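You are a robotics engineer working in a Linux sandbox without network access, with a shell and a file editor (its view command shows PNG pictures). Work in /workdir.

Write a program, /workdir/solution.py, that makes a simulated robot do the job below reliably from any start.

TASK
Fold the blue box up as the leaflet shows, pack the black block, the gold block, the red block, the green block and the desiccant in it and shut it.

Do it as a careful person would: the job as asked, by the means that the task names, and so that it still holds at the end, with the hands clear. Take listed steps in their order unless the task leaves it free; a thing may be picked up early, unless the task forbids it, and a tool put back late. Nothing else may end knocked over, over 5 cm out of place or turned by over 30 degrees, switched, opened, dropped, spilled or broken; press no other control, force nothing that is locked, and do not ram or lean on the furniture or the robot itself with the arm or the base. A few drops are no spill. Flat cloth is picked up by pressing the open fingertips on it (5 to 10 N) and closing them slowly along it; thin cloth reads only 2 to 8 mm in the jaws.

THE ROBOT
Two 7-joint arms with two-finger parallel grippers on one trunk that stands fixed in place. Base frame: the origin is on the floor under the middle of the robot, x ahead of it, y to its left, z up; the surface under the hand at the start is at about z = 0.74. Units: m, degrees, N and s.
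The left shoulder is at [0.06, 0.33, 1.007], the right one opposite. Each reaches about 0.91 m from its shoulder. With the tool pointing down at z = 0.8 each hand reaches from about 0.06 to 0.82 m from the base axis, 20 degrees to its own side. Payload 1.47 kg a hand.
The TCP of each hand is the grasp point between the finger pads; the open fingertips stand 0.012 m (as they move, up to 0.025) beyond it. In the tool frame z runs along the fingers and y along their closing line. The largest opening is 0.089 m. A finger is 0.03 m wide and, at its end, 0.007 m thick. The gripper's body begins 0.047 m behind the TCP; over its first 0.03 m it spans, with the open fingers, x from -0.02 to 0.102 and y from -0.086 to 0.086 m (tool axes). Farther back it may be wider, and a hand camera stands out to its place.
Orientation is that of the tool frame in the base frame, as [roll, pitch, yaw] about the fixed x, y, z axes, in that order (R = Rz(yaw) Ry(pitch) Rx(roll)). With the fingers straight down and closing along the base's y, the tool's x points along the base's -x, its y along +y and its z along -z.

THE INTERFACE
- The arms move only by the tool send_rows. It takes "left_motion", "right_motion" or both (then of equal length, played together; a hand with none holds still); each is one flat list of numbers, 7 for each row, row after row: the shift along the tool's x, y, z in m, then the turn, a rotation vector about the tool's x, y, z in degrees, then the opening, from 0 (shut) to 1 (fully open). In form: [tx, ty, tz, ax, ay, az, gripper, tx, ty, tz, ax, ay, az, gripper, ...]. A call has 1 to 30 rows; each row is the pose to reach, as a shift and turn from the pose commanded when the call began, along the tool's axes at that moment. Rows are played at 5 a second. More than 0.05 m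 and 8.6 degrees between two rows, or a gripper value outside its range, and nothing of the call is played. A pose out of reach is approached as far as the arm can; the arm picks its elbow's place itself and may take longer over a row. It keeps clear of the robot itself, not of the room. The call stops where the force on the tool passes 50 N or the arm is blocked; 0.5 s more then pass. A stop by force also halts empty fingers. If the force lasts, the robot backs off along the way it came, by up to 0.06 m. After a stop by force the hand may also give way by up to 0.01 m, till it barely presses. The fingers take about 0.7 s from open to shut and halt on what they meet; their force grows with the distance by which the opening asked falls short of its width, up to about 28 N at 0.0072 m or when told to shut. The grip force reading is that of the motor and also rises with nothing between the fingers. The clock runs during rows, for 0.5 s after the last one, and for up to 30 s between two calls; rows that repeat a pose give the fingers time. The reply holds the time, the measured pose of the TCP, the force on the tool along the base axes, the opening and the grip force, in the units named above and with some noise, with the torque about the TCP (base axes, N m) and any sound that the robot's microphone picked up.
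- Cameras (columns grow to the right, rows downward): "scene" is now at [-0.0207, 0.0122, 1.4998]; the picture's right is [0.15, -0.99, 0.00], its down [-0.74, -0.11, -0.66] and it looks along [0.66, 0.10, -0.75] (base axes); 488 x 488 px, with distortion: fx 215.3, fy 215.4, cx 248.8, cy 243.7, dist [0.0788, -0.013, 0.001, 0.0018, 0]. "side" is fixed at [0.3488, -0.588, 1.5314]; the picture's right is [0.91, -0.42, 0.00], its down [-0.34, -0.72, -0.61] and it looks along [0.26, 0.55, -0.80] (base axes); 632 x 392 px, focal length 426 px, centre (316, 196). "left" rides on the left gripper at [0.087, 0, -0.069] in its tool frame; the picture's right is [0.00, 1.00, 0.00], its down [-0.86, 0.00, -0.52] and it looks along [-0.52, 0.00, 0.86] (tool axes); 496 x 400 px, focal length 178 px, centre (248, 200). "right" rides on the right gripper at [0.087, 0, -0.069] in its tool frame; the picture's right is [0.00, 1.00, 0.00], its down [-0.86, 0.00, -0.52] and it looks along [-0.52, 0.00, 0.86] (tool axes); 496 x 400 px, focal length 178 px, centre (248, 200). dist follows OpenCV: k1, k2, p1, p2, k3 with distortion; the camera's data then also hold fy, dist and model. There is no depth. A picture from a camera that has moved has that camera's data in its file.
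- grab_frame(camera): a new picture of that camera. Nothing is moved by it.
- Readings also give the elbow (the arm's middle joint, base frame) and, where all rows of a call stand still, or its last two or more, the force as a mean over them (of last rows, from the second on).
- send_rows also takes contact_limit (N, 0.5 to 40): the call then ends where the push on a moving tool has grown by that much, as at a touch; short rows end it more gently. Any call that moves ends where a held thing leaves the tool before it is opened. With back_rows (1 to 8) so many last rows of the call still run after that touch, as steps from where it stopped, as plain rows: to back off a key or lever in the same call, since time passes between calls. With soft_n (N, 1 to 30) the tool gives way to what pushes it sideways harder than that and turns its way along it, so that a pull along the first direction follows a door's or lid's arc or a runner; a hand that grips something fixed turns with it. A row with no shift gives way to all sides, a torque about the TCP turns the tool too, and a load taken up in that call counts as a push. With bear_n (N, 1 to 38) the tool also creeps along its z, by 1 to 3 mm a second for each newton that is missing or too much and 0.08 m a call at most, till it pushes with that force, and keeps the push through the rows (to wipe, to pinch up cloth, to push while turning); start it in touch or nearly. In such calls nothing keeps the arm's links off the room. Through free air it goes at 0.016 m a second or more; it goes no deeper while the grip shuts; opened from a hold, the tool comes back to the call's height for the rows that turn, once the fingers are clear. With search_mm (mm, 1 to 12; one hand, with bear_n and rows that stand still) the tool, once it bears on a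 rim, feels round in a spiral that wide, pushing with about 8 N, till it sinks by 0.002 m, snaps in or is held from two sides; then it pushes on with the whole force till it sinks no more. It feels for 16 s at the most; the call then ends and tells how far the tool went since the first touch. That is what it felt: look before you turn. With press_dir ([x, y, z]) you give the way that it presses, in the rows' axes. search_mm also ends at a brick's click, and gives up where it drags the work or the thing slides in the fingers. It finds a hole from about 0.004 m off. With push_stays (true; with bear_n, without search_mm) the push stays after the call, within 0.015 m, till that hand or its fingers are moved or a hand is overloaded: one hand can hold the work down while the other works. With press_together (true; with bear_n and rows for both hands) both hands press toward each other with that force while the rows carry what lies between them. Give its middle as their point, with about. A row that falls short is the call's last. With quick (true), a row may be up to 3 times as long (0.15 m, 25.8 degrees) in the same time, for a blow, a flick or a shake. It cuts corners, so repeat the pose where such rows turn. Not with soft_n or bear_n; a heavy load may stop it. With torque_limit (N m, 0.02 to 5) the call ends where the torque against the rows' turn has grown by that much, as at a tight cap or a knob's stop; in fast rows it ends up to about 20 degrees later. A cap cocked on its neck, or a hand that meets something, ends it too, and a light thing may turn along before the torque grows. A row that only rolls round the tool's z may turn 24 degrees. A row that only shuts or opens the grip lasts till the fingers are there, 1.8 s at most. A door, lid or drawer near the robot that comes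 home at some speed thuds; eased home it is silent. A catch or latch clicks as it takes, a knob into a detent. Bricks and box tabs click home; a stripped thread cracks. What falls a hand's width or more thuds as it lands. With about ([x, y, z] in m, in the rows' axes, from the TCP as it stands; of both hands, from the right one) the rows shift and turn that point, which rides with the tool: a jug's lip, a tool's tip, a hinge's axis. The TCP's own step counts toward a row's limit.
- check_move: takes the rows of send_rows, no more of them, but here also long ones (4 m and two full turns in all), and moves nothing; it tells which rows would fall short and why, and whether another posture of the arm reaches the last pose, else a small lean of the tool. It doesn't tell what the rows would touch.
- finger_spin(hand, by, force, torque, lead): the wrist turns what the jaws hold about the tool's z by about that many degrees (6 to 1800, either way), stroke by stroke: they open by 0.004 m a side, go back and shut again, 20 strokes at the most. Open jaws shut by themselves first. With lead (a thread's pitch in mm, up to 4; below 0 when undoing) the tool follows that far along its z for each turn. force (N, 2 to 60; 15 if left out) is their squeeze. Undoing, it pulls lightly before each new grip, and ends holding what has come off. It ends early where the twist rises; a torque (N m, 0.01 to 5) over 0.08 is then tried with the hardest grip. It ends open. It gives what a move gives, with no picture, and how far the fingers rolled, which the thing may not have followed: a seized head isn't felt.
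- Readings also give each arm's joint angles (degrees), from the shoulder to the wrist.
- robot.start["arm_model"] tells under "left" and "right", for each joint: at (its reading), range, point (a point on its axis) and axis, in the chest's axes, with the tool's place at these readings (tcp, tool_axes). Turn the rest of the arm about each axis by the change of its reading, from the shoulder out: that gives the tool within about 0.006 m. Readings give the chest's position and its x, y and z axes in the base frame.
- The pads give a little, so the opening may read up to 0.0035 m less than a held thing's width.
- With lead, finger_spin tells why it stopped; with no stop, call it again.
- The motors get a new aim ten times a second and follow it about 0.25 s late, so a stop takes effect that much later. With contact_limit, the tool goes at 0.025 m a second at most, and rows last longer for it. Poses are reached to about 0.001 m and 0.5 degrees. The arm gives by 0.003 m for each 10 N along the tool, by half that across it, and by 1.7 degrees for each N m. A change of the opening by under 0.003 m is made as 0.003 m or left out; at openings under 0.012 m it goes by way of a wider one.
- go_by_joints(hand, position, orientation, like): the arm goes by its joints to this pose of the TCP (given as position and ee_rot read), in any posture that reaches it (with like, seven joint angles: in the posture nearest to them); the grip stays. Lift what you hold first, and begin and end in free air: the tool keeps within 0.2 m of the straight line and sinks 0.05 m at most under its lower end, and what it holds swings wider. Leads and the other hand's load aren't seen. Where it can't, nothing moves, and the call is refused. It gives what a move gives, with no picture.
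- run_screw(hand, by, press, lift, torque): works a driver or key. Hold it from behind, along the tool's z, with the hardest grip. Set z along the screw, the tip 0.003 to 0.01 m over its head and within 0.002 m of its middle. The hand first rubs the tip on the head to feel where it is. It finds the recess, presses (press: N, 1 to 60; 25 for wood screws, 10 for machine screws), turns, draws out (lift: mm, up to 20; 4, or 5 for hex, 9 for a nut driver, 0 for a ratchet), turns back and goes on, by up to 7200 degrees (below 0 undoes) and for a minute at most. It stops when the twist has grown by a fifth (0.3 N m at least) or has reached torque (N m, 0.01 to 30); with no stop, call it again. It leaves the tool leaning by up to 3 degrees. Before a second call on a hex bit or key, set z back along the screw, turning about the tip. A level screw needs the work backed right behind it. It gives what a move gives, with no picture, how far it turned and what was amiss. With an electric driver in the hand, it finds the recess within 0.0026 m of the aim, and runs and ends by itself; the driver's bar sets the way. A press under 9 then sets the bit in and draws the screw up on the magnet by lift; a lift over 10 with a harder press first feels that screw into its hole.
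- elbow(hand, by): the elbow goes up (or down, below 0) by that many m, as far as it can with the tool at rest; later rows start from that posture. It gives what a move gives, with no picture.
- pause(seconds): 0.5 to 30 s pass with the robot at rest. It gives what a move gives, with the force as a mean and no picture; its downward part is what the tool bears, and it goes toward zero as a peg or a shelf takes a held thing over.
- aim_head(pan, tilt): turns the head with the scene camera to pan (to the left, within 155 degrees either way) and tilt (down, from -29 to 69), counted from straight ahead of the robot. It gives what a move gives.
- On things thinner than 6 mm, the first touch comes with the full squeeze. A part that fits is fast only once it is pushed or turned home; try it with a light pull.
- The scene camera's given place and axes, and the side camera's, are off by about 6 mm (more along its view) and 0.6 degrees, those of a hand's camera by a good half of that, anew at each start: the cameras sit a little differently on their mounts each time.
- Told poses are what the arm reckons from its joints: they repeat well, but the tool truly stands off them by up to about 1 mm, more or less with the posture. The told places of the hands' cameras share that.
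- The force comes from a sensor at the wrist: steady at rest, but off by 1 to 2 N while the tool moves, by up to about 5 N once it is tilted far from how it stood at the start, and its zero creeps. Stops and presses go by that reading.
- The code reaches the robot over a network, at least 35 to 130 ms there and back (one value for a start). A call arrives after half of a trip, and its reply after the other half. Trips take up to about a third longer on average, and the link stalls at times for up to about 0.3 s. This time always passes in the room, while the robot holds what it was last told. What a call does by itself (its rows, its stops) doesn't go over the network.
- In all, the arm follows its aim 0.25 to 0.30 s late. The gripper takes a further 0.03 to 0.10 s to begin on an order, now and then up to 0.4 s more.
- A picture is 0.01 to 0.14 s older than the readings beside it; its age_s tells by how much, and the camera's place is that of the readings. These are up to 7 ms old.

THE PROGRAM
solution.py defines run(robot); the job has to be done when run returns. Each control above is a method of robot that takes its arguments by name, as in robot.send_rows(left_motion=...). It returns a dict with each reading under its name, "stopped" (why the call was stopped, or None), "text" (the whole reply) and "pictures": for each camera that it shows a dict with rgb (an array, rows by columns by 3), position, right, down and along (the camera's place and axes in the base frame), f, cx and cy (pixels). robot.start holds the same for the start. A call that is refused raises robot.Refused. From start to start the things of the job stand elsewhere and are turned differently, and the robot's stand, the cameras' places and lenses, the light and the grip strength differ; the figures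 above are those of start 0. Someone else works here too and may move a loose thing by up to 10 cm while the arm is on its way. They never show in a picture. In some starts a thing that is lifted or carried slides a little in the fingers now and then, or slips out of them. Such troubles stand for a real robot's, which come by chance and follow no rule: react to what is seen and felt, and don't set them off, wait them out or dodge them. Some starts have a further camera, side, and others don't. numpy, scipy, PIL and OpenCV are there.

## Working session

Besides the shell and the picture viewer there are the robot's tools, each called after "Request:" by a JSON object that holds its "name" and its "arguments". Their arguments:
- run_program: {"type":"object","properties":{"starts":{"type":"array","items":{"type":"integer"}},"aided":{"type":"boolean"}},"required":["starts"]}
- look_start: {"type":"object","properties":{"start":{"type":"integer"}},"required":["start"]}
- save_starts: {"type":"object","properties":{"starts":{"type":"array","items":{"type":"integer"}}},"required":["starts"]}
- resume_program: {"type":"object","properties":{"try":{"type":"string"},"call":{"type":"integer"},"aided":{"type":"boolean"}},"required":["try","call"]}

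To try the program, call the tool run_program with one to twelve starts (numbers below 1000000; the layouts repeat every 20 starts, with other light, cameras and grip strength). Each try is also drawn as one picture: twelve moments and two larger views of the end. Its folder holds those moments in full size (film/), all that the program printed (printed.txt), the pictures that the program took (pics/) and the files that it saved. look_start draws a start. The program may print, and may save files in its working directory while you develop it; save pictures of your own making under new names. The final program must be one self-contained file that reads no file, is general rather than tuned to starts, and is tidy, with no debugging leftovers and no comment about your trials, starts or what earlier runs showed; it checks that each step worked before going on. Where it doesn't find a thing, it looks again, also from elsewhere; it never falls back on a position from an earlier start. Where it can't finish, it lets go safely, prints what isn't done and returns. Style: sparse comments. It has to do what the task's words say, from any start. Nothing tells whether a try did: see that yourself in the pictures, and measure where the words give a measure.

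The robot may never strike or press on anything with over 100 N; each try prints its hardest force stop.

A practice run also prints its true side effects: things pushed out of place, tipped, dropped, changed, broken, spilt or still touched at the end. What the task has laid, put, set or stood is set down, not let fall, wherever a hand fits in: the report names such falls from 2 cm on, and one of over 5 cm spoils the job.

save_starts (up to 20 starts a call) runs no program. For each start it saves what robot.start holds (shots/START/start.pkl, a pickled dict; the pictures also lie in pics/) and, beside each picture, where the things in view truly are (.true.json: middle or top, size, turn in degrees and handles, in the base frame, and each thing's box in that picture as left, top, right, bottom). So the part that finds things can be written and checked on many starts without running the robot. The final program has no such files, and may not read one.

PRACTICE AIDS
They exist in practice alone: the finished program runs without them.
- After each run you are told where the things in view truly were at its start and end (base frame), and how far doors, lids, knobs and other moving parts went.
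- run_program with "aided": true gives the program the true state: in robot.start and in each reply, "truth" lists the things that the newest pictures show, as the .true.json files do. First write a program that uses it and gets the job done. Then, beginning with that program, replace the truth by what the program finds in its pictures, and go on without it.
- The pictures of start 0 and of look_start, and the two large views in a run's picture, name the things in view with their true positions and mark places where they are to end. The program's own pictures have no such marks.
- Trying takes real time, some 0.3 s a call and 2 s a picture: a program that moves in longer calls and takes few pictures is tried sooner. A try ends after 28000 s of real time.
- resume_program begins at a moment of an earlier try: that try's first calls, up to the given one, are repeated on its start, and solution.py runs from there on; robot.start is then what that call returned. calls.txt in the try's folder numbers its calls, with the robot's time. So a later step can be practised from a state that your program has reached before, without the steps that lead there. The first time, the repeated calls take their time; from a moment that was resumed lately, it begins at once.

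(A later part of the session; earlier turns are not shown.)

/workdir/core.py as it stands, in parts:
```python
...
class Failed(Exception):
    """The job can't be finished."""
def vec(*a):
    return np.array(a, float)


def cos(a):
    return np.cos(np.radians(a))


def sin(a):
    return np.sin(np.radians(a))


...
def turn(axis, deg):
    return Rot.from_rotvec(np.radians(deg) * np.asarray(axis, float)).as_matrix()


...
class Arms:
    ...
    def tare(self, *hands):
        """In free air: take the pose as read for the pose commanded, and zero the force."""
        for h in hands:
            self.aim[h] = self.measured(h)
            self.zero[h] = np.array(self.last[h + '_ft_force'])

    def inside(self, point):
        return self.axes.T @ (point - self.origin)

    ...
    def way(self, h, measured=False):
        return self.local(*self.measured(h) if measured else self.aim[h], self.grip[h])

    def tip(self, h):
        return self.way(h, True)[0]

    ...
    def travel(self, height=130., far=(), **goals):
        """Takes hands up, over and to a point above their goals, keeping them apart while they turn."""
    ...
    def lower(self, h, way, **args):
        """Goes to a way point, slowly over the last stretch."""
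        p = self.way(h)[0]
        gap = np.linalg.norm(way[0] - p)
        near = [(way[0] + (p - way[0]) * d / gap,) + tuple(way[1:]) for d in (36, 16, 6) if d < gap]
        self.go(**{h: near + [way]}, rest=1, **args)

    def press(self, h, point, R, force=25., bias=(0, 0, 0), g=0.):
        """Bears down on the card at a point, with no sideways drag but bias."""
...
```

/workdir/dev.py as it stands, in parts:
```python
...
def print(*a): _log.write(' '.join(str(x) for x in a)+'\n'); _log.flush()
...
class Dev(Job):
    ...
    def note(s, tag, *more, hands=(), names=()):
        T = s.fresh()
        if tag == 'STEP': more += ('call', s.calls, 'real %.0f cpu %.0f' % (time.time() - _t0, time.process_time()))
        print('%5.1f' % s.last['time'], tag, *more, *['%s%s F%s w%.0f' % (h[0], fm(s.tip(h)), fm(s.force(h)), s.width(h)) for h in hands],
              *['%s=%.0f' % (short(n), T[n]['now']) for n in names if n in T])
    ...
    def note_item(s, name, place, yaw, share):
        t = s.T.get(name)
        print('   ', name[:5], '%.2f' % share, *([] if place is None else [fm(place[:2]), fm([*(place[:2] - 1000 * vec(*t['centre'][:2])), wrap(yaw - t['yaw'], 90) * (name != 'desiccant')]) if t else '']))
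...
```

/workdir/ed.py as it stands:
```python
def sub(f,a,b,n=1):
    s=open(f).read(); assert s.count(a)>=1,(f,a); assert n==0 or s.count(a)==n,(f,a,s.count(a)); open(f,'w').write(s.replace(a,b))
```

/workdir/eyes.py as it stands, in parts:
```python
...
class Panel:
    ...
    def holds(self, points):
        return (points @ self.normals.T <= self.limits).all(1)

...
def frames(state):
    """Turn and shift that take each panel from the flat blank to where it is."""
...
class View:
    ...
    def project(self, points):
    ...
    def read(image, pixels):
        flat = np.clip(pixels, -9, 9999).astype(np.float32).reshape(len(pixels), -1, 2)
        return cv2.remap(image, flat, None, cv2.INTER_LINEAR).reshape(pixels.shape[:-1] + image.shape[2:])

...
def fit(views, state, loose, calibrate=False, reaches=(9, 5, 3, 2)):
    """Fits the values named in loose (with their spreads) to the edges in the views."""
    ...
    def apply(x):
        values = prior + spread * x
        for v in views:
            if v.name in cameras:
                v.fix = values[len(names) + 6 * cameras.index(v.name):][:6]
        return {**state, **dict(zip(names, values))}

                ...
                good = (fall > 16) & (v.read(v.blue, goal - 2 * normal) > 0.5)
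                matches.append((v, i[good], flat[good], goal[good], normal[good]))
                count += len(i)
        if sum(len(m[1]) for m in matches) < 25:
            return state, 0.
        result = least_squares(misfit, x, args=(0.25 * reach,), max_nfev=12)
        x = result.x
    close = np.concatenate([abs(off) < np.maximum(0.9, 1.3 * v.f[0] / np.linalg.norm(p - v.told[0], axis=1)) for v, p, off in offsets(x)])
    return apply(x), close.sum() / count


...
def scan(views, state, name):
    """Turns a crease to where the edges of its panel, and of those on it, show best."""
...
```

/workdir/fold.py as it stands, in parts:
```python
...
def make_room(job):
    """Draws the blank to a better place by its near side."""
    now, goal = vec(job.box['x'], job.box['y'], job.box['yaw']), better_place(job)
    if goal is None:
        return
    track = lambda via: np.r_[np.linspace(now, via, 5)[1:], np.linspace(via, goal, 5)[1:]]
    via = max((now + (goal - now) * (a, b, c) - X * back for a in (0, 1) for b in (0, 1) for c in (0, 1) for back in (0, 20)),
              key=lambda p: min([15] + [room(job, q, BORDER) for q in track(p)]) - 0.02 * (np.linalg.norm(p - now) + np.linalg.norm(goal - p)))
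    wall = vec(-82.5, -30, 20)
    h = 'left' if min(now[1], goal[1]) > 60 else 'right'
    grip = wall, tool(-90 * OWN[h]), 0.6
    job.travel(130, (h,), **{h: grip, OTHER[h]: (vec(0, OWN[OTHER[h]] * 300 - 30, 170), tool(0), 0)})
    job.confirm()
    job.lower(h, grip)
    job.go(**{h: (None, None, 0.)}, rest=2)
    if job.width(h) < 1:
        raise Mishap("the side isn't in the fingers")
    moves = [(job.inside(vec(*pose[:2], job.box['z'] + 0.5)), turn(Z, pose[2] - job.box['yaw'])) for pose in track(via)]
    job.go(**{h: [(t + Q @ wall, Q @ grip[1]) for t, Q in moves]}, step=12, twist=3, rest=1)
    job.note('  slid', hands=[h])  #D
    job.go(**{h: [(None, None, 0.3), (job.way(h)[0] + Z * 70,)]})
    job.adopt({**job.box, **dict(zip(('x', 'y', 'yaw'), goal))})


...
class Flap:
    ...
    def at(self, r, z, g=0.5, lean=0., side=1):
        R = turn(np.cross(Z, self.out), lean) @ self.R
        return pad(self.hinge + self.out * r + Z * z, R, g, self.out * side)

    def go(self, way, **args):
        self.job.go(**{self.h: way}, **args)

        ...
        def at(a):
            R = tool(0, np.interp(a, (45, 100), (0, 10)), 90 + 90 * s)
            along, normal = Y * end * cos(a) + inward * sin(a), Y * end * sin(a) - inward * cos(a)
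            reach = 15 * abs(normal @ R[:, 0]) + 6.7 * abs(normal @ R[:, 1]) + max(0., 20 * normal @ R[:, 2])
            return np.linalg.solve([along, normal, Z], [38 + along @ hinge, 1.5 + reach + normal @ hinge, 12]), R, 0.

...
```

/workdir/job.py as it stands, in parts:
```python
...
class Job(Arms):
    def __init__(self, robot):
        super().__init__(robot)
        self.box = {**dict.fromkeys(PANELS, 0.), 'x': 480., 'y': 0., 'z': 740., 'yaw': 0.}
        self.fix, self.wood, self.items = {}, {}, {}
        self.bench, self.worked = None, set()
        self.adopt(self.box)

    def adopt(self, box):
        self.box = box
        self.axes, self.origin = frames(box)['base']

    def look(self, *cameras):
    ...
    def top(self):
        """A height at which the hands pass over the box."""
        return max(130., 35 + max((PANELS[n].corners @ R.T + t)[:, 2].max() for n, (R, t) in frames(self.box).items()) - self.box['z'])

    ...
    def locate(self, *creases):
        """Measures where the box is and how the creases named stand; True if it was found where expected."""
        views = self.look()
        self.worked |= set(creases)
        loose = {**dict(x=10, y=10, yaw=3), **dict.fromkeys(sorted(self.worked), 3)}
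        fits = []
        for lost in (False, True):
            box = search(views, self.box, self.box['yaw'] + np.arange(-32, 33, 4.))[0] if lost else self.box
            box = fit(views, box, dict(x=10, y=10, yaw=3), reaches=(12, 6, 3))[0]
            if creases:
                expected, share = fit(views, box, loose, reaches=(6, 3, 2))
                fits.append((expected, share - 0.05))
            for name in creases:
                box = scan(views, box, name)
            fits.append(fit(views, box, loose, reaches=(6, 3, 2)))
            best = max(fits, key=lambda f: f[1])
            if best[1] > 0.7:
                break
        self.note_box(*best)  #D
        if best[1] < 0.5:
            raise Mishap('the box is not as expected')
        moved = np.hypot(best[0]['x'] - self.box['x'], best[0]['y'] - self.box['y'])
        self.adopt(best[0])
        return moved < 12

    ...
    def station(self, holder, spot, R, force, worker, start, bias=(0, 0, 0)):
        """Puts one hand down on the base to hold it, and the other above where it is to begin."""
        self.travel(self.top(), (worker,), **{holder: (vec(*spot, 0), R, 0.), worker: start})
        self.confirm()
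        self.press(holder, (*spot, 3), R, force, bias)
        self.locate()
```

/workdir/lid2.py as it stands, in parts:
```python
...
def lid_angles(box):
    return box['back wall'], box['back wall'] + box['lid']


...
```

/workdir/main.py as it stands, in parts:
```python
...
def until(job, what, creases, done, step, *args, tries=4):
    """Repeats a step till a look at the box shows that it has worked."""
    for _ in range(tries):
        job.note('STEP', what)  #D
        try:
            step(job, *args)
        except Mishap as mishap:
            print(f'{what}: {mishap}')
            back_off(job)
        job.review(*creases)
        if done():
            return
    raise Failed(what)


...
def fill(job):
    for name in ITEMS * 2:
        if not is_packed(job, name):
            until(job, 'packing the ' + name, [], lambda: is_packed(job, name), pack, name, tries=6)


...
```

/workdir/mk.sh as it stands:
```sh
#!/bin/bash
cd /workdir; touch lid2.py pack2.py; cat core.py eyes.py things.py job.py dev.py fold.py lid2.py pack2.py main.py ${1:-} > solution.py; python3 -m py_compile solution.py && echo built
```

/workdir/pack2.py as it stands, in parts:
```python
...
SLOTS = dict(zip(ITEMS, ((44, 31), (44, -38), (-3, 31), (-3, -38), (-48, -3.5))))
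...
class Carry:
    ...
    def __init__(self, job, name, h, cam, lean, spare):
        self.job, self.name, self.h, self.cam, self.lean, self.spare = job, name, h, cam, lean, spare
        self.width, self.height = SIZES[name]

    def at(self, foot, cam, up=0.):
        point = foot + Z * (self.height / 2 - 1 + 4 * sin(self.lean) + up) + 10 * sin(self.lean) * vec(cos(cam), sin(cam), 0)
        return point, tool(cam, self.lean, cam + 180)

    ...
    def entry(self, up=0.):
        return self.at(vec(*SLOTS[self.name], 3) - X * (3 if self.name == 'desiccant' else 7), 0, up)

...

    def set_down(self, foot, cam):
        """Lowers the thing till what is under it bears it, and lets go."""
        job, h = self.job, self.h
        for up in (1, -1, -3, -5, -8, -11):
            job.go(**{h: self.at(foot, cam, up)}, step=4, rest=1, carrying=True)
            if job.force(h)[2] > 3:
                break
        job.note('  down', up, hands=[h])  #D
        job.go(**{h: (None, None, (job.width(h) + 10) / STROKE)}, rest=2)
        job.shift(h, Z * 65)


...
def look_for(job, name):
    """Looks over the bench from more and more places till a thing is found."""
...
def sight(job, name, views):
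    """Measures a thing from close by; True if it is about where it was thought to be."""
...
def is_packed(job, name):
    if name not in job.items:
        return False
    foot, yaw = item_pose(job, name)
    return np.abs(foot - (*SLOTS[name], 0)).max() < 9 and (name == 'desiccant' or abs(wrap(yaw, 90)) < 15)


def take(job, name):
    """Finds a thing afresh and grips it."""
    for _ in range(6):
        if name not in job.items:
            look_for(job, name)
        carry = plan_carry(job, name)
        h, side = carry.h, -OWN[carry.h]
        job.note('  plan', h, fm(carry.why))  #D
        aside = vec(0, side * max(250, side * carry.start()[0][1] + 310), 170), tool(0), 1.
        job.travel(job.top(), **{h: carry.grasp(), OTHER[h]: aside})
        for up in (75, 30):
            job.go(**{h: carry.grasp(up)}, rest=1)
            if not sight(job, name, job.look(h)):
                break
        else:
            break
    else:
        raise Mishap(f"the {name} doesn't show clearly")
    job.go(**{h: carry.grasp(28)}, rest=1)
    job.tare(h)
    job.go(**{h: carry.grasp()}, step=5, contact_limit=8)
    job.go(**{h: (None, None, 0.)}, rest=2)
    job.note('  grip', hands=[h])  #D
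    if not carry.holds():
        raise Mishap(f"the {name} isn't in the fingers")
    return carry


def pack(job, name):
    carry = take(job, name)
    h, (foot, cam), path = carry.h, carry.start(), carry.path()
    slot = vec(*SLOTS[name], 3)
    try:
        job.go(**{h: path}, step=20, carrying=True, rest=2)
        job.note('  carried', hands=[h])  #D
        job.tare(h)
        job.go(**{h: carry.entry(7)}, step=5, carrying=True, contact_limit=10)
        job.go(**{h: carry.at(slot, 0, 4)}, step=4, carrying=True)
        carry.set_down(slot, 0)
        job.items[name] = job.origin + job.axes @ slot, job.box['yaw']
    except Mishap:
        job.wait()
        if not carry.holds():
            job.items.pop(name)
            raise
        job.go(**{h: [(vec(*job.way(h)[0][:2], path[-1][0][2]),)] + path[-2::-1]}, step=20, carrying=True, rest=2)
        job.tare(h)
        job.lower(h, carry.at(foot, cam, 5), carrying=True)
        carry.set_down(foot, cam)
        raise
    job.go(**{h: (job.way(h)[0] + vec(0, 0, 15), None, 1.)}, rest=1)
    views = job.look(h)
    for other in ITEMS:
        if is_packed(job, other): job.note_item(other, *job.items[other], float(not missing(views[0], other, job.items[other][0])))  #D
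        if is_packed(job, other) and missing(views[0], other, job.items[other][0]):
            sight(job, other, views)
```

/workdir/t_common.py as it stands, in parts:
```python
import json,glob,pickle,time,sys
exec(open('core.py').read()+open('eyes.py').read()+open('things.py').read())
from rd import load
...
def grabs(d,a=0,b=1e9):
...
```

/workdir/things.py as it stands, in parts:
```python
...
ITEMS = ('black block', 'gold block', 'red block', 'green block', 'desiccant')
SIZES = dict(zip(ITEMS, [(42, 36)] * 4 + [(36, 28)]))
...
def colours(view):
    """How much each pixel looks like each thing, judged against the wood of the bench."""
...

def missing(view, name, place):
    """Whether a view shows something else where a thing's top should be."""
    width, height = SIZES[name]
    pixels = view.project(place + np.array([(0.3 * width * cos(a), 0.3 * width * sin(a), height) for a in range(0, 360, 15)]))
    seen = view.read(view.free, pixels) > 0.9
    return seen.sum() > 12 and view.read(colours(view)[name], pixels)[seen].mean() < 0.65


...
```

View /workdir/v/a.png

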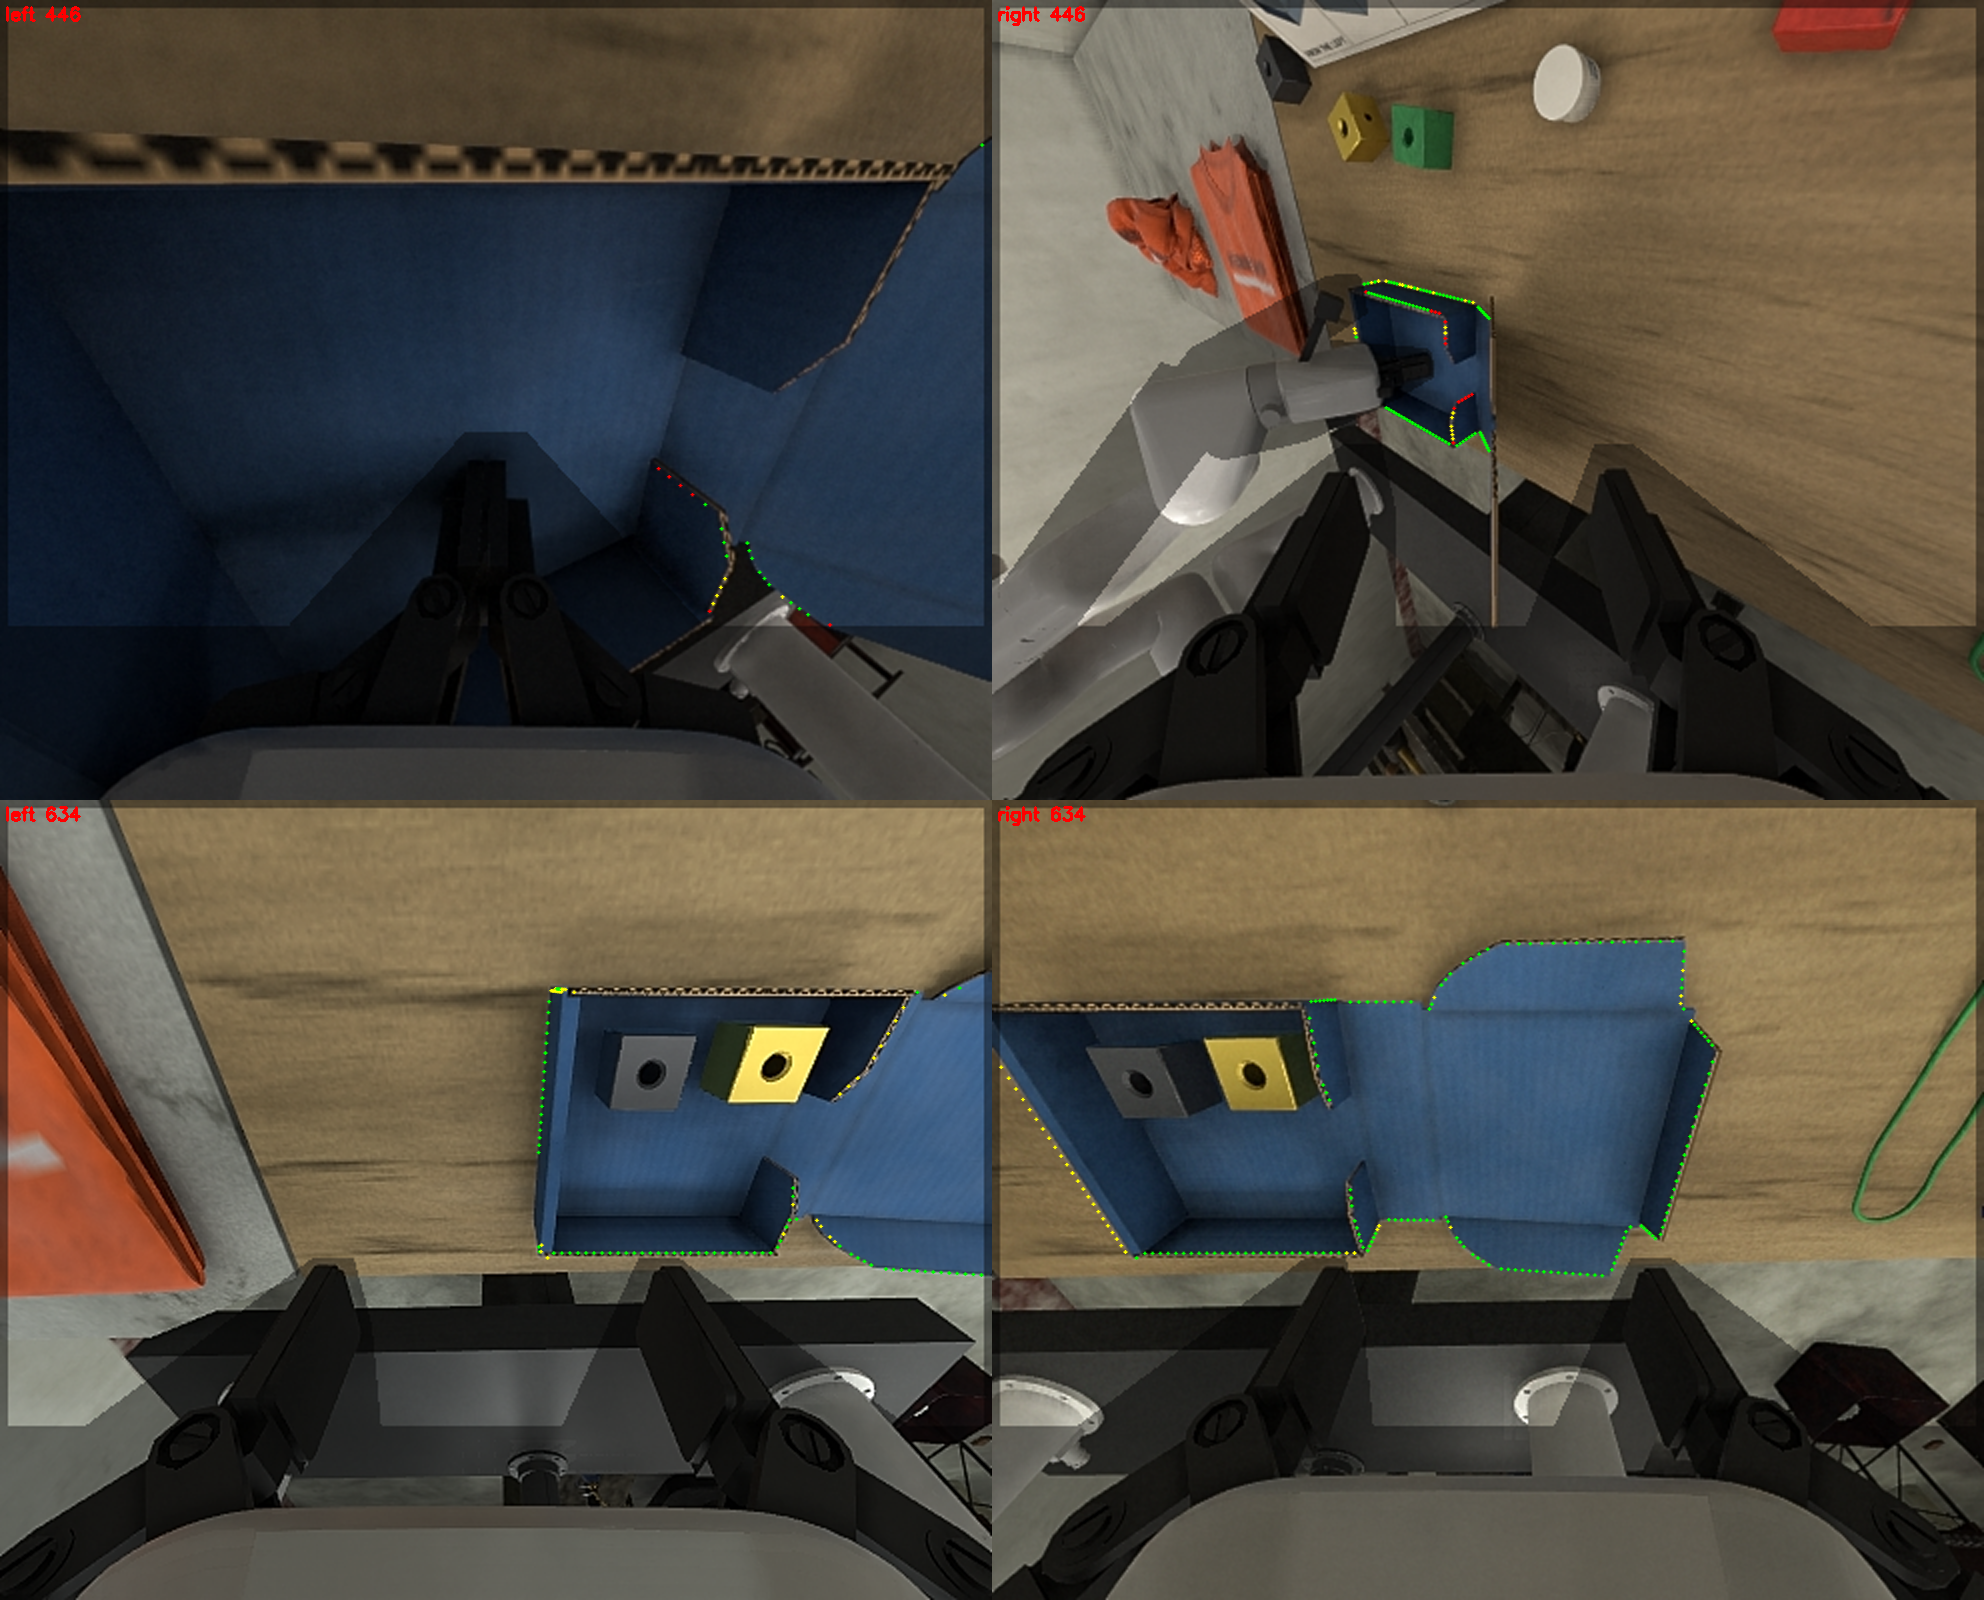

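```bash
cd /workdir && python3 - <<'E'
from ed import sub
sub('eyes.py',"return apply(x), close.sum() / count","return apply(x), close.sum() / max(count, 100)")
sub('job.py',"""        self.press(holder, (*spot, 3), R, force, bias)
        self.locate()""","""        self.press(holder, (*spot, 3), R, force, bias)
        with suppress(Mishap):
            self.locate()""")
sub('job.py',"""                fits.append((expected, share - 0.05))
            for name in creases:
                box = scan(views, box, name)
            fits.append(fit(views, box, loose, reaches=(6, 3, 2)))
""","""                fits.append((expected, share - 0.05 - 0.08 * lost))
            for name in creases:
                box = scan(views, box, name)
            box, share = fit(views, box, loose, reaches=(6, 3, 2))
            fits.append((box, share - 0.08 * lost))
""")
sub('job.py',"            if best[1] > 0.7:\n","            if best[1] > 0.66:\n")
sub('job.py',"""        views = self.look()
        self.worked |=""","""        views = self.views = self.look()
        self.worked |=""")
sub('job.py',"self.bench, self.worked = None, set()","self.bench, self.views, self.worked = None, [], set()")
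sub('job.py',"""        self.box = box
        self.axes, self.origin = frames(box)['base']
""","""        \"\"\"Takes the box to lie so; what is in it goes along.\"\"\"
        R, t = frames(box)['base']
        for name, (place, yaw) in self.items.items():
            if abs(self.inside(place)).max() < 75:
                self.items[name] = t + R @ self.inside(place), yaw + box['yaw'] - self.box['yaw']
        self.box, self.axes, self.origin = box, R, t
""")
sub('things.py','''def missing(view, name, place):
    """Whether a view shows something else where a thing's top should be."""
    width, height = SIZES[name]
    pixels = view.project(place + np.array([(0.3 * width * cos(a), 0.3 * width * sin(a), height) for a in range(0, 360, 15)]))
    seen = view.read(view.free, pixels) > 0.9
    return seen.sum() > 12 and view.read(colours(view)[name], pixels)[seen].mean() < 0.65
''','''def shows(view, name, place):
    """How much of a thing's top a view shows where it should be."""
    width, height = SIZES[name]
    ring = place + np.array([(0.3 * width * cos(a), 0.3 * width * sin(a), height) for a in range(0, 360, 15)])
    return view.read(colours(view)[name] * view.free, view.project(ring)).mean()
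''')
sub('pack2.py',"""    job.go(**{h: (job.way(h)[0] + vec(0, 0, 15), None, 1.)}, rest=1)
    views = job.look(h)
    for other in ITEMS:
        if is_packed(job, other): job.note_item(other, *job.items[other], float(not missing(views[0], other, job.items[other][0])))  #D
        if is_packed(job, other) and missing(views[0], other, job.items[other][0]):
            sight(job, other, views)
""","""

def seen_packed(job, name):
    \"\"\"Checks all that should be in the box against the last look at it.\"\"\"
    for other in ITEMS:
        if is_packed(job, other): job.note_item(other, *job.items[other], max(shows(v, other, job.items[other][0]) for v in job.views))  #D
        if is_packed(job, other) and max(shows(v, other, job.items[other][0]) for v in job.views) < 0.7:
            sight(job, other, job.views)
    return is_packed(job, name)
""")
sub('main.py',"[], lambda: is_packed(job, name), pack","[], lambda: seen_packed(job, name), pack")
sub('main.py',"""    for name in ITEMS * 2:
        if not is_packed(job, name):
            until(job, 'packing the ' + name, [], lambda: seen_packed(job, name), pack, name, tries=6)
""","""    for name in ITEMS * 3:
        if not is_packed(job, name):
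            until(job, 'packing the ' + name, [], lambda: seen_packed(job, name), pack, name, tries=6)
    if not all(is_packed(job, name) for name in ITEMS):
        raise Failed('packing')
""")
sub('main.py',"""    for _ in range(tries):
        job.note('STEP', what)  #D
        try:
""","""    for again in range(tries):
        job.note('STEP', what)  #D
        try:
            if again and step is not make_room and job.box['near side'] > 80 and lid_angles(job.box)[1] < 90:
                make_room(job)
""")
sub('fold.py',"job.travel(130, (h,), **{h: grip,","job.travel(job.top(), (h,), **{h: grip,")
sub('pack2.py',"""        self.width, self.height = SIZES[name]

""","""        (self.width, self.height), self.sunk = SIZES[name], 0.

""")
sub('pack2.py',"(self.height / 2 - 1 + 4 * sin(self.lean) + up)","(self.height / 2 - 1 + 4 * sin(self.lean) + self.sunk + up)")
sub('pack2.py','''    def set_down(self, foot, cam):
        """Lowers the thing till what is under it bears it, and lets go."""
        job, h = self.job, self.h
        for up in (1, -1, -3, -5, -8, -11):
''','''    def set_down(self, foot, cam, aside=0.):
        """Goes down beside a place, moves over, lowers the thing till what is under it bears it, and lets go."""
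        job, h = self.job, self.h
        job.tare(h)
        try:
            job.go(**{h: self.at(foot - X * aside, cam, 7)}, step=5, carrying=True, contact_limit=10)
        except Mishap:
            early = job.tip(h)[2] - self.at(foot, cam)[0][2]
            if early > 18 or not self.holds():
                raise
            self.sunk += early + 3
        job.go(**{h: self.at(foot, cam, 4)}, step=4, carrying=True)
        for up in (0, -2.5, -5, -7.5, -10, -13):
''')
sub('pack2.py',"return self.at(vec(*SLOTS[self.name], 3) - X * (3 if self.name == 'desiccant' else 7), 0, up)","return self.at(vec(*SLOTS[self.name], 3) - X * self.aside, 0, up)")
sub('pack2.py',"(self.width, self.height), self.sunk = SIZES[name], 0.","self.width, self.height = SIZES[name]\n        self.aside, self.sunk = 3 if name == 'desiccant' else 7, 0.")
sub('pack2.py',"""        job.tare(h)
        job.go(**{h: carry.entry(7)}, step=5, carrying=True, contact_limit=10)
        job.go(**{h: carry.at(slot, 0, 4)}, step=4, carrying=True)
        carry.set_down(slot, 0)
""","""        carry.set_down(slot, 0, carry.aside)
""")
sub('pack2.py',"""        job.tare(h)
        job.lower(h, carry.at(foot, cam, 5), carrying=True)
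        carry.set_down(foot, cam)
""","""        carry.set_down(foot, cam)
""")
sub('pack2.py','''    """Finds a thing afresh and grips it."""
    for _ in range(6):
        if name not in job.items:
            look_for(job, name)
''','''    """Finds a thing afresh and grips it, unless it turns out to lie in its slot."""
    for _ in range(6):
        if name not in job.items:
            look_for(job, name)
        if is_packed(job, name):
            return None
''')
sub('pack2.py',"""    carry = take(job, name)
""","""    carry = take(job, name)
    if carry is None:
        return
""")
E
cat > t8.py <<'E'
from t_common import *
for d in sys.argv[1:]:
    out=[]; vs=grabs(d)[6:]
    for a,v in zip(vs,vs[1:]):
        if a.t==v.t and v.after['flap']>70 and v.after['lid']<30:
            o=vec(v.after['x'],v.after['y'],740); R=turn(Z,v.after['yaw'])
            row=[]
            for n in ITEMS:
                p=1000*vec(*v.T[n]['centre'])-Z*SIZES[n][1]/2
                slot=o+R@vec(*dict(zip(ITEMS, ((44, 31), (44, -38), (-3, 31), (-3, -38), (-48, -3.5))))[n],3)
                s=[shows(w,n,slot) for w in (a,v)]
                if np.linalg.norm(p-slot)<50 or max(s)>0.1: row.append('%s%.0f:%.1f/%.1f'%(n[:2],np.linalg.norm(p-slot),*s))
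            if not out or out[-1]!=' '.join(row): out.append(' '.join(row))
    print(d,' | '.join(out[-3:]))
E
python3 t8.py 058_start1 058_start2 058_start5 058_start9 058_start11 058_start13; ./mk.sh
```

```text
058_start1 bl4:1.0/1.0 go2:1.0/0.8 re2:1.0/1.0 gr2:0.8/1.0 de2:1.0/1.0 | bl3:1.0/1.0 go2:1.0/1.0 re1:1.0/1.0 gr2:1.0/1.0 de1:1.0/1.0 | bl4:1.0/1.0 go2:1.0/1.0 re2:1.0/1.0 gr1:1.0/1.0 de1:1.0/1.0
058_start2 bl4:1.0/1.0 go3:1.0/1.0 re3:1.0/1.0 gr1:1.0/1.0 | bl4:1.0/1.0 go3:1.0/1.0 re3:1.0/1.0 gr1:1.0/1.0 de2:1.0/1.0 | bl3:1.0/1.0 go2:0.9/1.0 re3:1.0/1.0 gr2:1.0/1.0 de1:1.0/1.0
058_start5 bl1:1.0/1.0 go0:1.0/1.0 re2:1.0/1.0 gr4:1.0/1.0 | bl1:1.0/1.0 go1:1.0/1.0 re2:1.0/1.0 gr4:1.0/1.0 de0:1.0/1.0 | bl1:0.0/1.0 go1:1.0/0.9 re2:0.4/1.0 gr4:1.0/1.0 de1:1.0/1.0
058_start9 bl1:1.0/1.0 go1:1.0/1.0 re0:1.0/1.0 gr0:1.0/1.0 | bl1:1.0/1.0 go1:1.0/1.0 re1:1.0/1.0 gr0:1.0/1.0 de1:1.0/1.0 | bl1:1.0/1.0 go2:1.0/1.0 re2:1.0/1.0 gr2:1.0/1.0 de3:0.9/0.9
058_start11 bl4:1.0/1.0 go1:1.0/1.0 re1:1.0/1.0 gr1:1.0/1.0 de1:1.0/1.0 | bl4:1.0/1.0 go4:1.0/1.0 re1:1.0/1.0 gr1:1.0/1.0 de1:1.0/1.0 | bl4:1.0/1.0 go3:0.9/1.0 re1:1.0/1.0 gr0:1.0/1.0 de2:1.0/1.0
058_start13 bl2:1.0/1.0 go2:0.7/0.7 re1:0.9/1.0 gr1:1.0/0.3 de1:1.0/1.0 | bl2:1.0/1.0 go2:1.0/1.0 re1:1.0/1.0 gr2:1.0/1.0 de1:1.0/1.0 | bl2:1.0/1.0 go3:1.0/1.0 re2:1.0/1.0 gr2:1.0/1.0 de2:0.9/1.0
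built
```

Request:
{"name": "run_program", "arguments": {"starts": [20,23,24,26,27,28,30,32,34,35,36,37], "aided": true}}

```text
start 20: the program ran to its end; ended at 868 s after 571 calls; force stops 0; side effects: none; picture: runs/059_start20/film.png
truly, at the start (base frame, m): blue box middle [0.521, -0.017, 0.741], turned 147.0 degrees; black block middle [0.739, 0.1, 0.758], turned -96.0 degrees; blue box inside top [0.52, -0.019, 0.743], turned 147.0 degrees; gold block middle [0.771, 0.278, 0.758], turned -31.0 degrees; red block middle [0.743, 0.029, 0.758], turned -79.0 degrees; green block middle [0.738, -0.087, 0.758], turned -122.0 degrees; desiccant middle [0.691, -0.18, 0.754], turned 65.0 degrees; blue box right front ear middle [0.494, 0.135, 0.741], turned to -0.0 degrees (shut 90.0, open 0.0); blue box lid middle [0.403, -0.199, 0.741], turned to -0.0 degrees (shut 90.0, open 0.0); blue box left lid wing middle [0.481, -0.255, 0.741], turned to 0.0 degrees (shut 90.0, open 0.0); blue box back wall middle [0.46, -0.111, 0.741], turned to -0.0 degrees (shut 90.0, open 0.0); blue box right lid wing middle [0.32, -0.15, 0.741], turned to 0.0 degrees (shut 90.0, open 0.0); blue box lid flap middle [0.347, -0.284, 0.741], turned to 0.0 degrees (shut 90.0, open 0.0); blue box left back ear middle [0.549, -0.168, 0.741], turned to 0.0 degrees (shut 90.0, open 0.0); blue box inner wall middle [0.612, 0.122, 0.741], turned to -0.0 degrees (shut 90.0, open 0.0); blue box wall top middle [0.597, 0.099, 0.741], turned to -0.0 degrees (shut 90.0, open 0.0)
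truly, at the end (base frame, m): blue box middle [0.512, -0.032, 0.741], turned 180.0 degrees; black block middle [0.553, -0.001, 0.761], turned -90.0 degrees; blue box inside top [0.512, -0.034, 0.743], turned 180.0 degrees; gold block middle [0.554, -0.07, 0.761], turned -91.0 degrees; red block middle [0.507, 0.0, 0.761], turned -90.0 degrees; green block middle [0.51, -0.069, 0.761], turned 0.0 degrees; desiccant middle [0.464, -0.034, 0.757], turned 65.0 degrees; blue box wall top middle [0.513, 0.052, 0.791], turned to 89.9 degrees (shut 90.0, open 0.0); blue box front wall middle [0.513, 0.055, 0.766], turned to 89.4 degrees (shut 90.0, open 0.0); blue box inner wall middle [0.513, 0.048, 0.766], turned to 89.3 degrees (shut 90.0, open 0.0); blue box lid flap middle [0.513, 0.045, 0.767], turned to 89.8 degrees (shut 90.0, open 0.0); blue box left front ear middle [0.565, 0.051, 0.766], turned to 89.6 degrees (shut 90.0, open 0.0); blue box right front ear middle [0.46, 0.052, 0.766], turned to 89.6 degrees (shut 90.0, open 0.0); blue box lid middle [0.512, -0.036, 0.789], turned to 90.6 degrees (shut 90.0, open 0.0); blue box back wall middle [0.511, -0.118, 0.766], turned to 90.6 degrees (shut 90.0, open 0.0); blue box left back ear middle [0.566, -0.114, 0.766], turned to 93.3 degrees (shut 90.0, open 0.0)
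truly, parts that move: blue box right front ear turns from 90 (shut) to 0 (open) degrees: -0 at the start, -27 to 141 on the way, 89.6 at the end; blue box lid turns from 90 (shut) to 0 (open) degrees: -0 at the start, -0.3 to 90.6 on the way, 90.6 at the end; blue box left lid wing turns from 90 (shut) to 0 (open) degrees: 0 at the start, -0.1 to 95.8 on the way, 87.8 at the end; blue box back wall turns from 90 (shut) to 0 (open) degrees: -0 at the start, -0.2 to 90.6 on the way, 90.6 at the end; blue box right lid wing turns from 90 (shut) to 0 (open) degrees: 0 at the start, 0 to 92.8 on the way, 87.8 at the end; blue box lid flap turns from 90 (shut) to 0 (open) degrees: 0 at the start, -6.1 to 152.3 on the way, 89.8 at the end; blue box left back ear turns from 90 (shut) to 0 (open) degrees: 0 at the start, -47.8 to 164.6 on the way, 93.3 at the end; blue box inner wall turns from 90 (shut) to 0 (open) degrees: -0 at the start, -9.8 to 108.6 on the way, 89.3 at the end

start 23: the program ran to its end; ended at 886 s after 541 calls; force stops 0; side effects: none; picture: runs/059_start23/film.png
truly, at the start (base frame, m): blue box middle [0.41, 0.049, 0.741], turned 157.0 degrees; black block middle [0.599, 0.31, 0.758], turned -54.0 degrees; blue box inside top [0.41, 0.047, 0.743], turned 157.0 degrees; gold block middle [0.586, 0.229, 0.758], turned 139.0 degrees; red block middle [0.638, -0.222, 0.758], turned 139.0 degrees; green block middle [0.593, -0.06, 0.758], turned -89.0 degrees; desiccant middle [0.583, 0.004, 0.754], turned -74.0 degrees; blue box inner wall middle [0.476, 0.202, 0.741], turned to 0.0 degrees (shut 90.0, open 0.0); blue box wall top middle [0.465, 0.177, 0.741], turned to -0.0 degrees (shut 90.0, open 0.0); blue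 box front wall middle [0.454, 0.151, 0.741], turned to -0.0 degrees (shut 90.0, open 0.0); blue box right front ear middle [0.357, 0.194, 0.741], turned to -0.0 degrees (shut 90.0, open 0.0); blue box left front ear middle [0.552, 0.11, 0.741], turned to -0.0 degrees (shut 90.0, open 0.0); blue box right side middle [0.313, 0.09, 0.741], turned to 0.0 degrees (shut 90.0, open 0.0); blue box left side middle [0.508, 0.007, 0.741], turned to 0.0 degrees (shut 90.0, open 0.0); blue box back wall middle [0.367, -0.054, 0.741], turned to -0.0 degrees (shut 90.0, open 0.0); blue box lid middle [0.325, -0.151, 0.741], turned to 0.0 degrees (shut 90.0, open 0.0)
truly, at the end (base frame, m): blue box middle [0.405, 0.053, 0.741], turned 180.0 degrees; black block middle [0.446, 0.081, 0.761], turned -90.0 degrees; blue box inside top [0.405, 0.051, 0.743], turned 180.0 degrees; gold block middle [0.447, 0.013, 0.761], turned 89.0 degrees; red block middle [0.402, 0.082, 0.761], turned 89.0 degrees; green block middle [0.401, 0.014, 0.761], turned 0.0 degrees; desiccant middle [0.356, 0.047, 0.757], turned -75.0 degrees; blue box wall top middle [0.405, 0.136, 0.79], turned to 93.6 degrees (shut 90.0, open 0.0); blue box front wall middle [0.405, 0.14, 0.766], turned to 89.4 degrees (shut 90.0, open 0.0); blue box lid flap middle [0.405, 0.129, 0.767], turned to 89.6 degrees (shut 90.0, open 0.0); blue box inner wall middle [0.405, 0.133, 0.766], turned to 85.6 degrees (shut 90.0, open 0.0); blue box right front ear middle [0.353, 0.136, 0.766], turned to 89.6 degrees (shut 90.0, open 0.0); blue box left front ear middle [0.458, 0.136, 0.766], turned to 89.6 degrees (shut 90.0, open 0.0); blue box lid middle [0.405, 0.048, 0.789], turned to 90.7 degrees (shut 90.0, open 0.0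); blue box back wall middle [0.404, -0.034, 0.766], turned to 90.6 degrees (shut 90.0, open 0.0); blue box right back ear middle [0.35, -0.029, 0.766], turned to 93.1 degrees (shut 90.0, open 0.0)
truly, parts that move: blue box inner wall turns from 90 (shut) to 0 (open) degrees: 0 at the start, -10 to 110 on the way, 85.6 at the end; blue box wall top turns from 90 (shut) to 0 (open) degrees: -0 at the start, -0 to 97.4 on the way, 93.6 at the end; blue box front wall turns from 90 (shut) to 0 (open) degrees: -0 at the start, -0.1 to 90.6 on the way, 89.4 at the end; blue box right front ear turns from 90 (shut) to 0 (open) degrees: -0 at the start, -27.9 to 143.3 on the way, 89.6 at the end; blue box left front ear turns from 90 (shut) to 0 (open) degrees: -0 at the start, -48 to 138.4 on the way, 89.6 at the end; blue box right side turns from 90 (shut) to 0 (open) degrees: 0 at the start, 0 to 146.7 on the way, 89.6 at the end; blue box left side turns from 90 (shut) to 0 (open) degrees: 0 at the start, 0 to 151.9 on the way, 90 at the end; blue box back wall turns from 90 (shut) to 0 (open) degrees: -0 at the start, -0.1 to 90.6 on the way, 90.6 at the end

start 24: the program ran to its end; ended at 807 s after 520 calls; force stops 0; side effects: none; picture: runs/059_start24/film.png
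truly, at the start (base frame, m): blue box middle [0.564, -0.011, 0.741], turned 167.0 degrees; black block middle [0.782, 0.258, 0.758], turned -31.0 degrees; blue box inside top [0.563, -0.012, 0.743], turned 167.0 degrees; gold block middle [0.787, 0.107, 0.758], turned -18.0 degrees; red block middle [0.795, 0.027, 0.758], turned -75.0 degrees; green block middle [0.787, -0.062, 0.758], turned -100.0 degrees; desiccant middle [0.786, -0.203, 0.754], turned 1.0 degrees; blue box lid middle [0.514, -0.222, 0.741], turned to 0.0 degrees (shut 90.0, open 0.0); blue box right lid wing middle [0.42, -0.203, 0.741], turned to 0.0 degrees (shut 90.0, open 0.0); blue box lid flap middle [0.491, -0.321, 0.741], turned to 0.0 degrees (shut 90.0, open 0.0); blue box back wall middle [0.538, -0.119, 0.741], turned to -0.0 degrees (shut 90.0, open 0.0); blue box left lid wing middle [0.607, -0.247, 0.741], turned to 0.0 degrees (shut 90.0, open 0.0); blue box right back ear middle [0.435, -0.094, 0.741], turned to 0.0 degrees (shut 90.0, open 0.0); blue box left back ear middle [0.642, -0.143, 0.741], turned to 0.0 degrees (shut 90.0, open 0.0); blue box right front ear middle [0.486, 0.123, 0.741], turned to -0.0 degrees (shut 90.0, open 0.0); blue box right side middle [0.46, 0.014, 0.741], turned to 0.0 degrees (shut 90.0, open 0.0)
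truly, at the end (base frame, m): blue box middle [0.546, -0.092, 0.741], turned 179.0 degrees; black block middle [0.589, -0.062, 0.761], turned -1.0 degrees; blue box inside top [0.546, -0.093, 0.743], turned 179.0 degrees; gold block middle [0.588, -0.131, 0.761], turned -1.0 degrees; red block middle [0.542, -0.061, 0.761], turned -91.0 degrees; green block middle [0.539, -0.13, 0.761], turned -91.0 degrees; desiccant middle [0.497, -0.095, 0.757], turned 1.0 degrees; blue box wall top middle [0.548, -0.008, 0.79], turned to 93.7 degrees (shut 90.0, open 0.0); blue box front wall middle [0.548, -0.005, 0.766], turned to 89.4 degrees (shut 90.0, open 0.0); blue box inner wall middle [0.548, -0.012, 0.766], turned to 85.4 degrees (shut 90.0, open 0.0); blue box lid flap middle [0.548, -0.015, 0.766], turned to 89.5 degrees (shut 90.0, open 0.0); blue box left front ear middle [0.6, -0.009, 0.766], turned to 89.6 degrees (shut 90.0, open 0.0); blue box right front ear middle [0.495, -0.007, 0.766], turned to 89.6 degrees (shut 90.0, open 0.0); blue box lid middle [0.546, -0.096, 0.788], turned to 90.9 degrees (shut 90.0, open 0.0); blue box back wall middle [0.544, -0.178, 0.766], turned to 90.6 degrees (shut 90.0, open 0.0); blue box left back ear middle [0.598, -0.174, 0.766], turned to 93.2 degrees (shut 90.0, open 0.0)
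truly, parts that move: blue box lid turns from 90 (shut) to 0 (open) degrees: 0 at the start, -0.1 to 90.9 on the way, 90.9 at the end; blue box right lid wing turns from 90 (shut) to 0 (open) degrees: 0 at the start, -0.3 to 94.2 on the way, 87.8 at the end; blue box lid flap turns from 90 (shut) to 0 (open) degrees: 0 at the start, -4.6 to 152.3 on the way, 89.5 at the end; blue box back wall turns from 90 (shut) to 0 (open) degrees: -0 at the start, -0 to 90.6 on the way, 90.6 at the end; blue box left lid wing turns from 90 (shut) to 0 (open) degrees: 0 at the start, -0.1 to 95.5 on the way, 87.8 at the end; blue box right back ear turns from 90 (shut) to 0 (open) degrees: 0 at the start, -35.7 to 162.6 on the way, 93.5 at the end; blue box left back ear turns from 90 (shut) to 0 (open) degrees: 0 at the start, -68 to 164.7 on the way, 93.2 at the end; blue box right front ear turns from 90 (shut) to 0 (open) degrees: -0 at the start, -35.8 to 143.4 on the way, 89.6 at the end

start 26: the program ran to its end; ended at 828 s after 531 calls; force stops 0; side effects: none; picture: runs/059_start26/film.png
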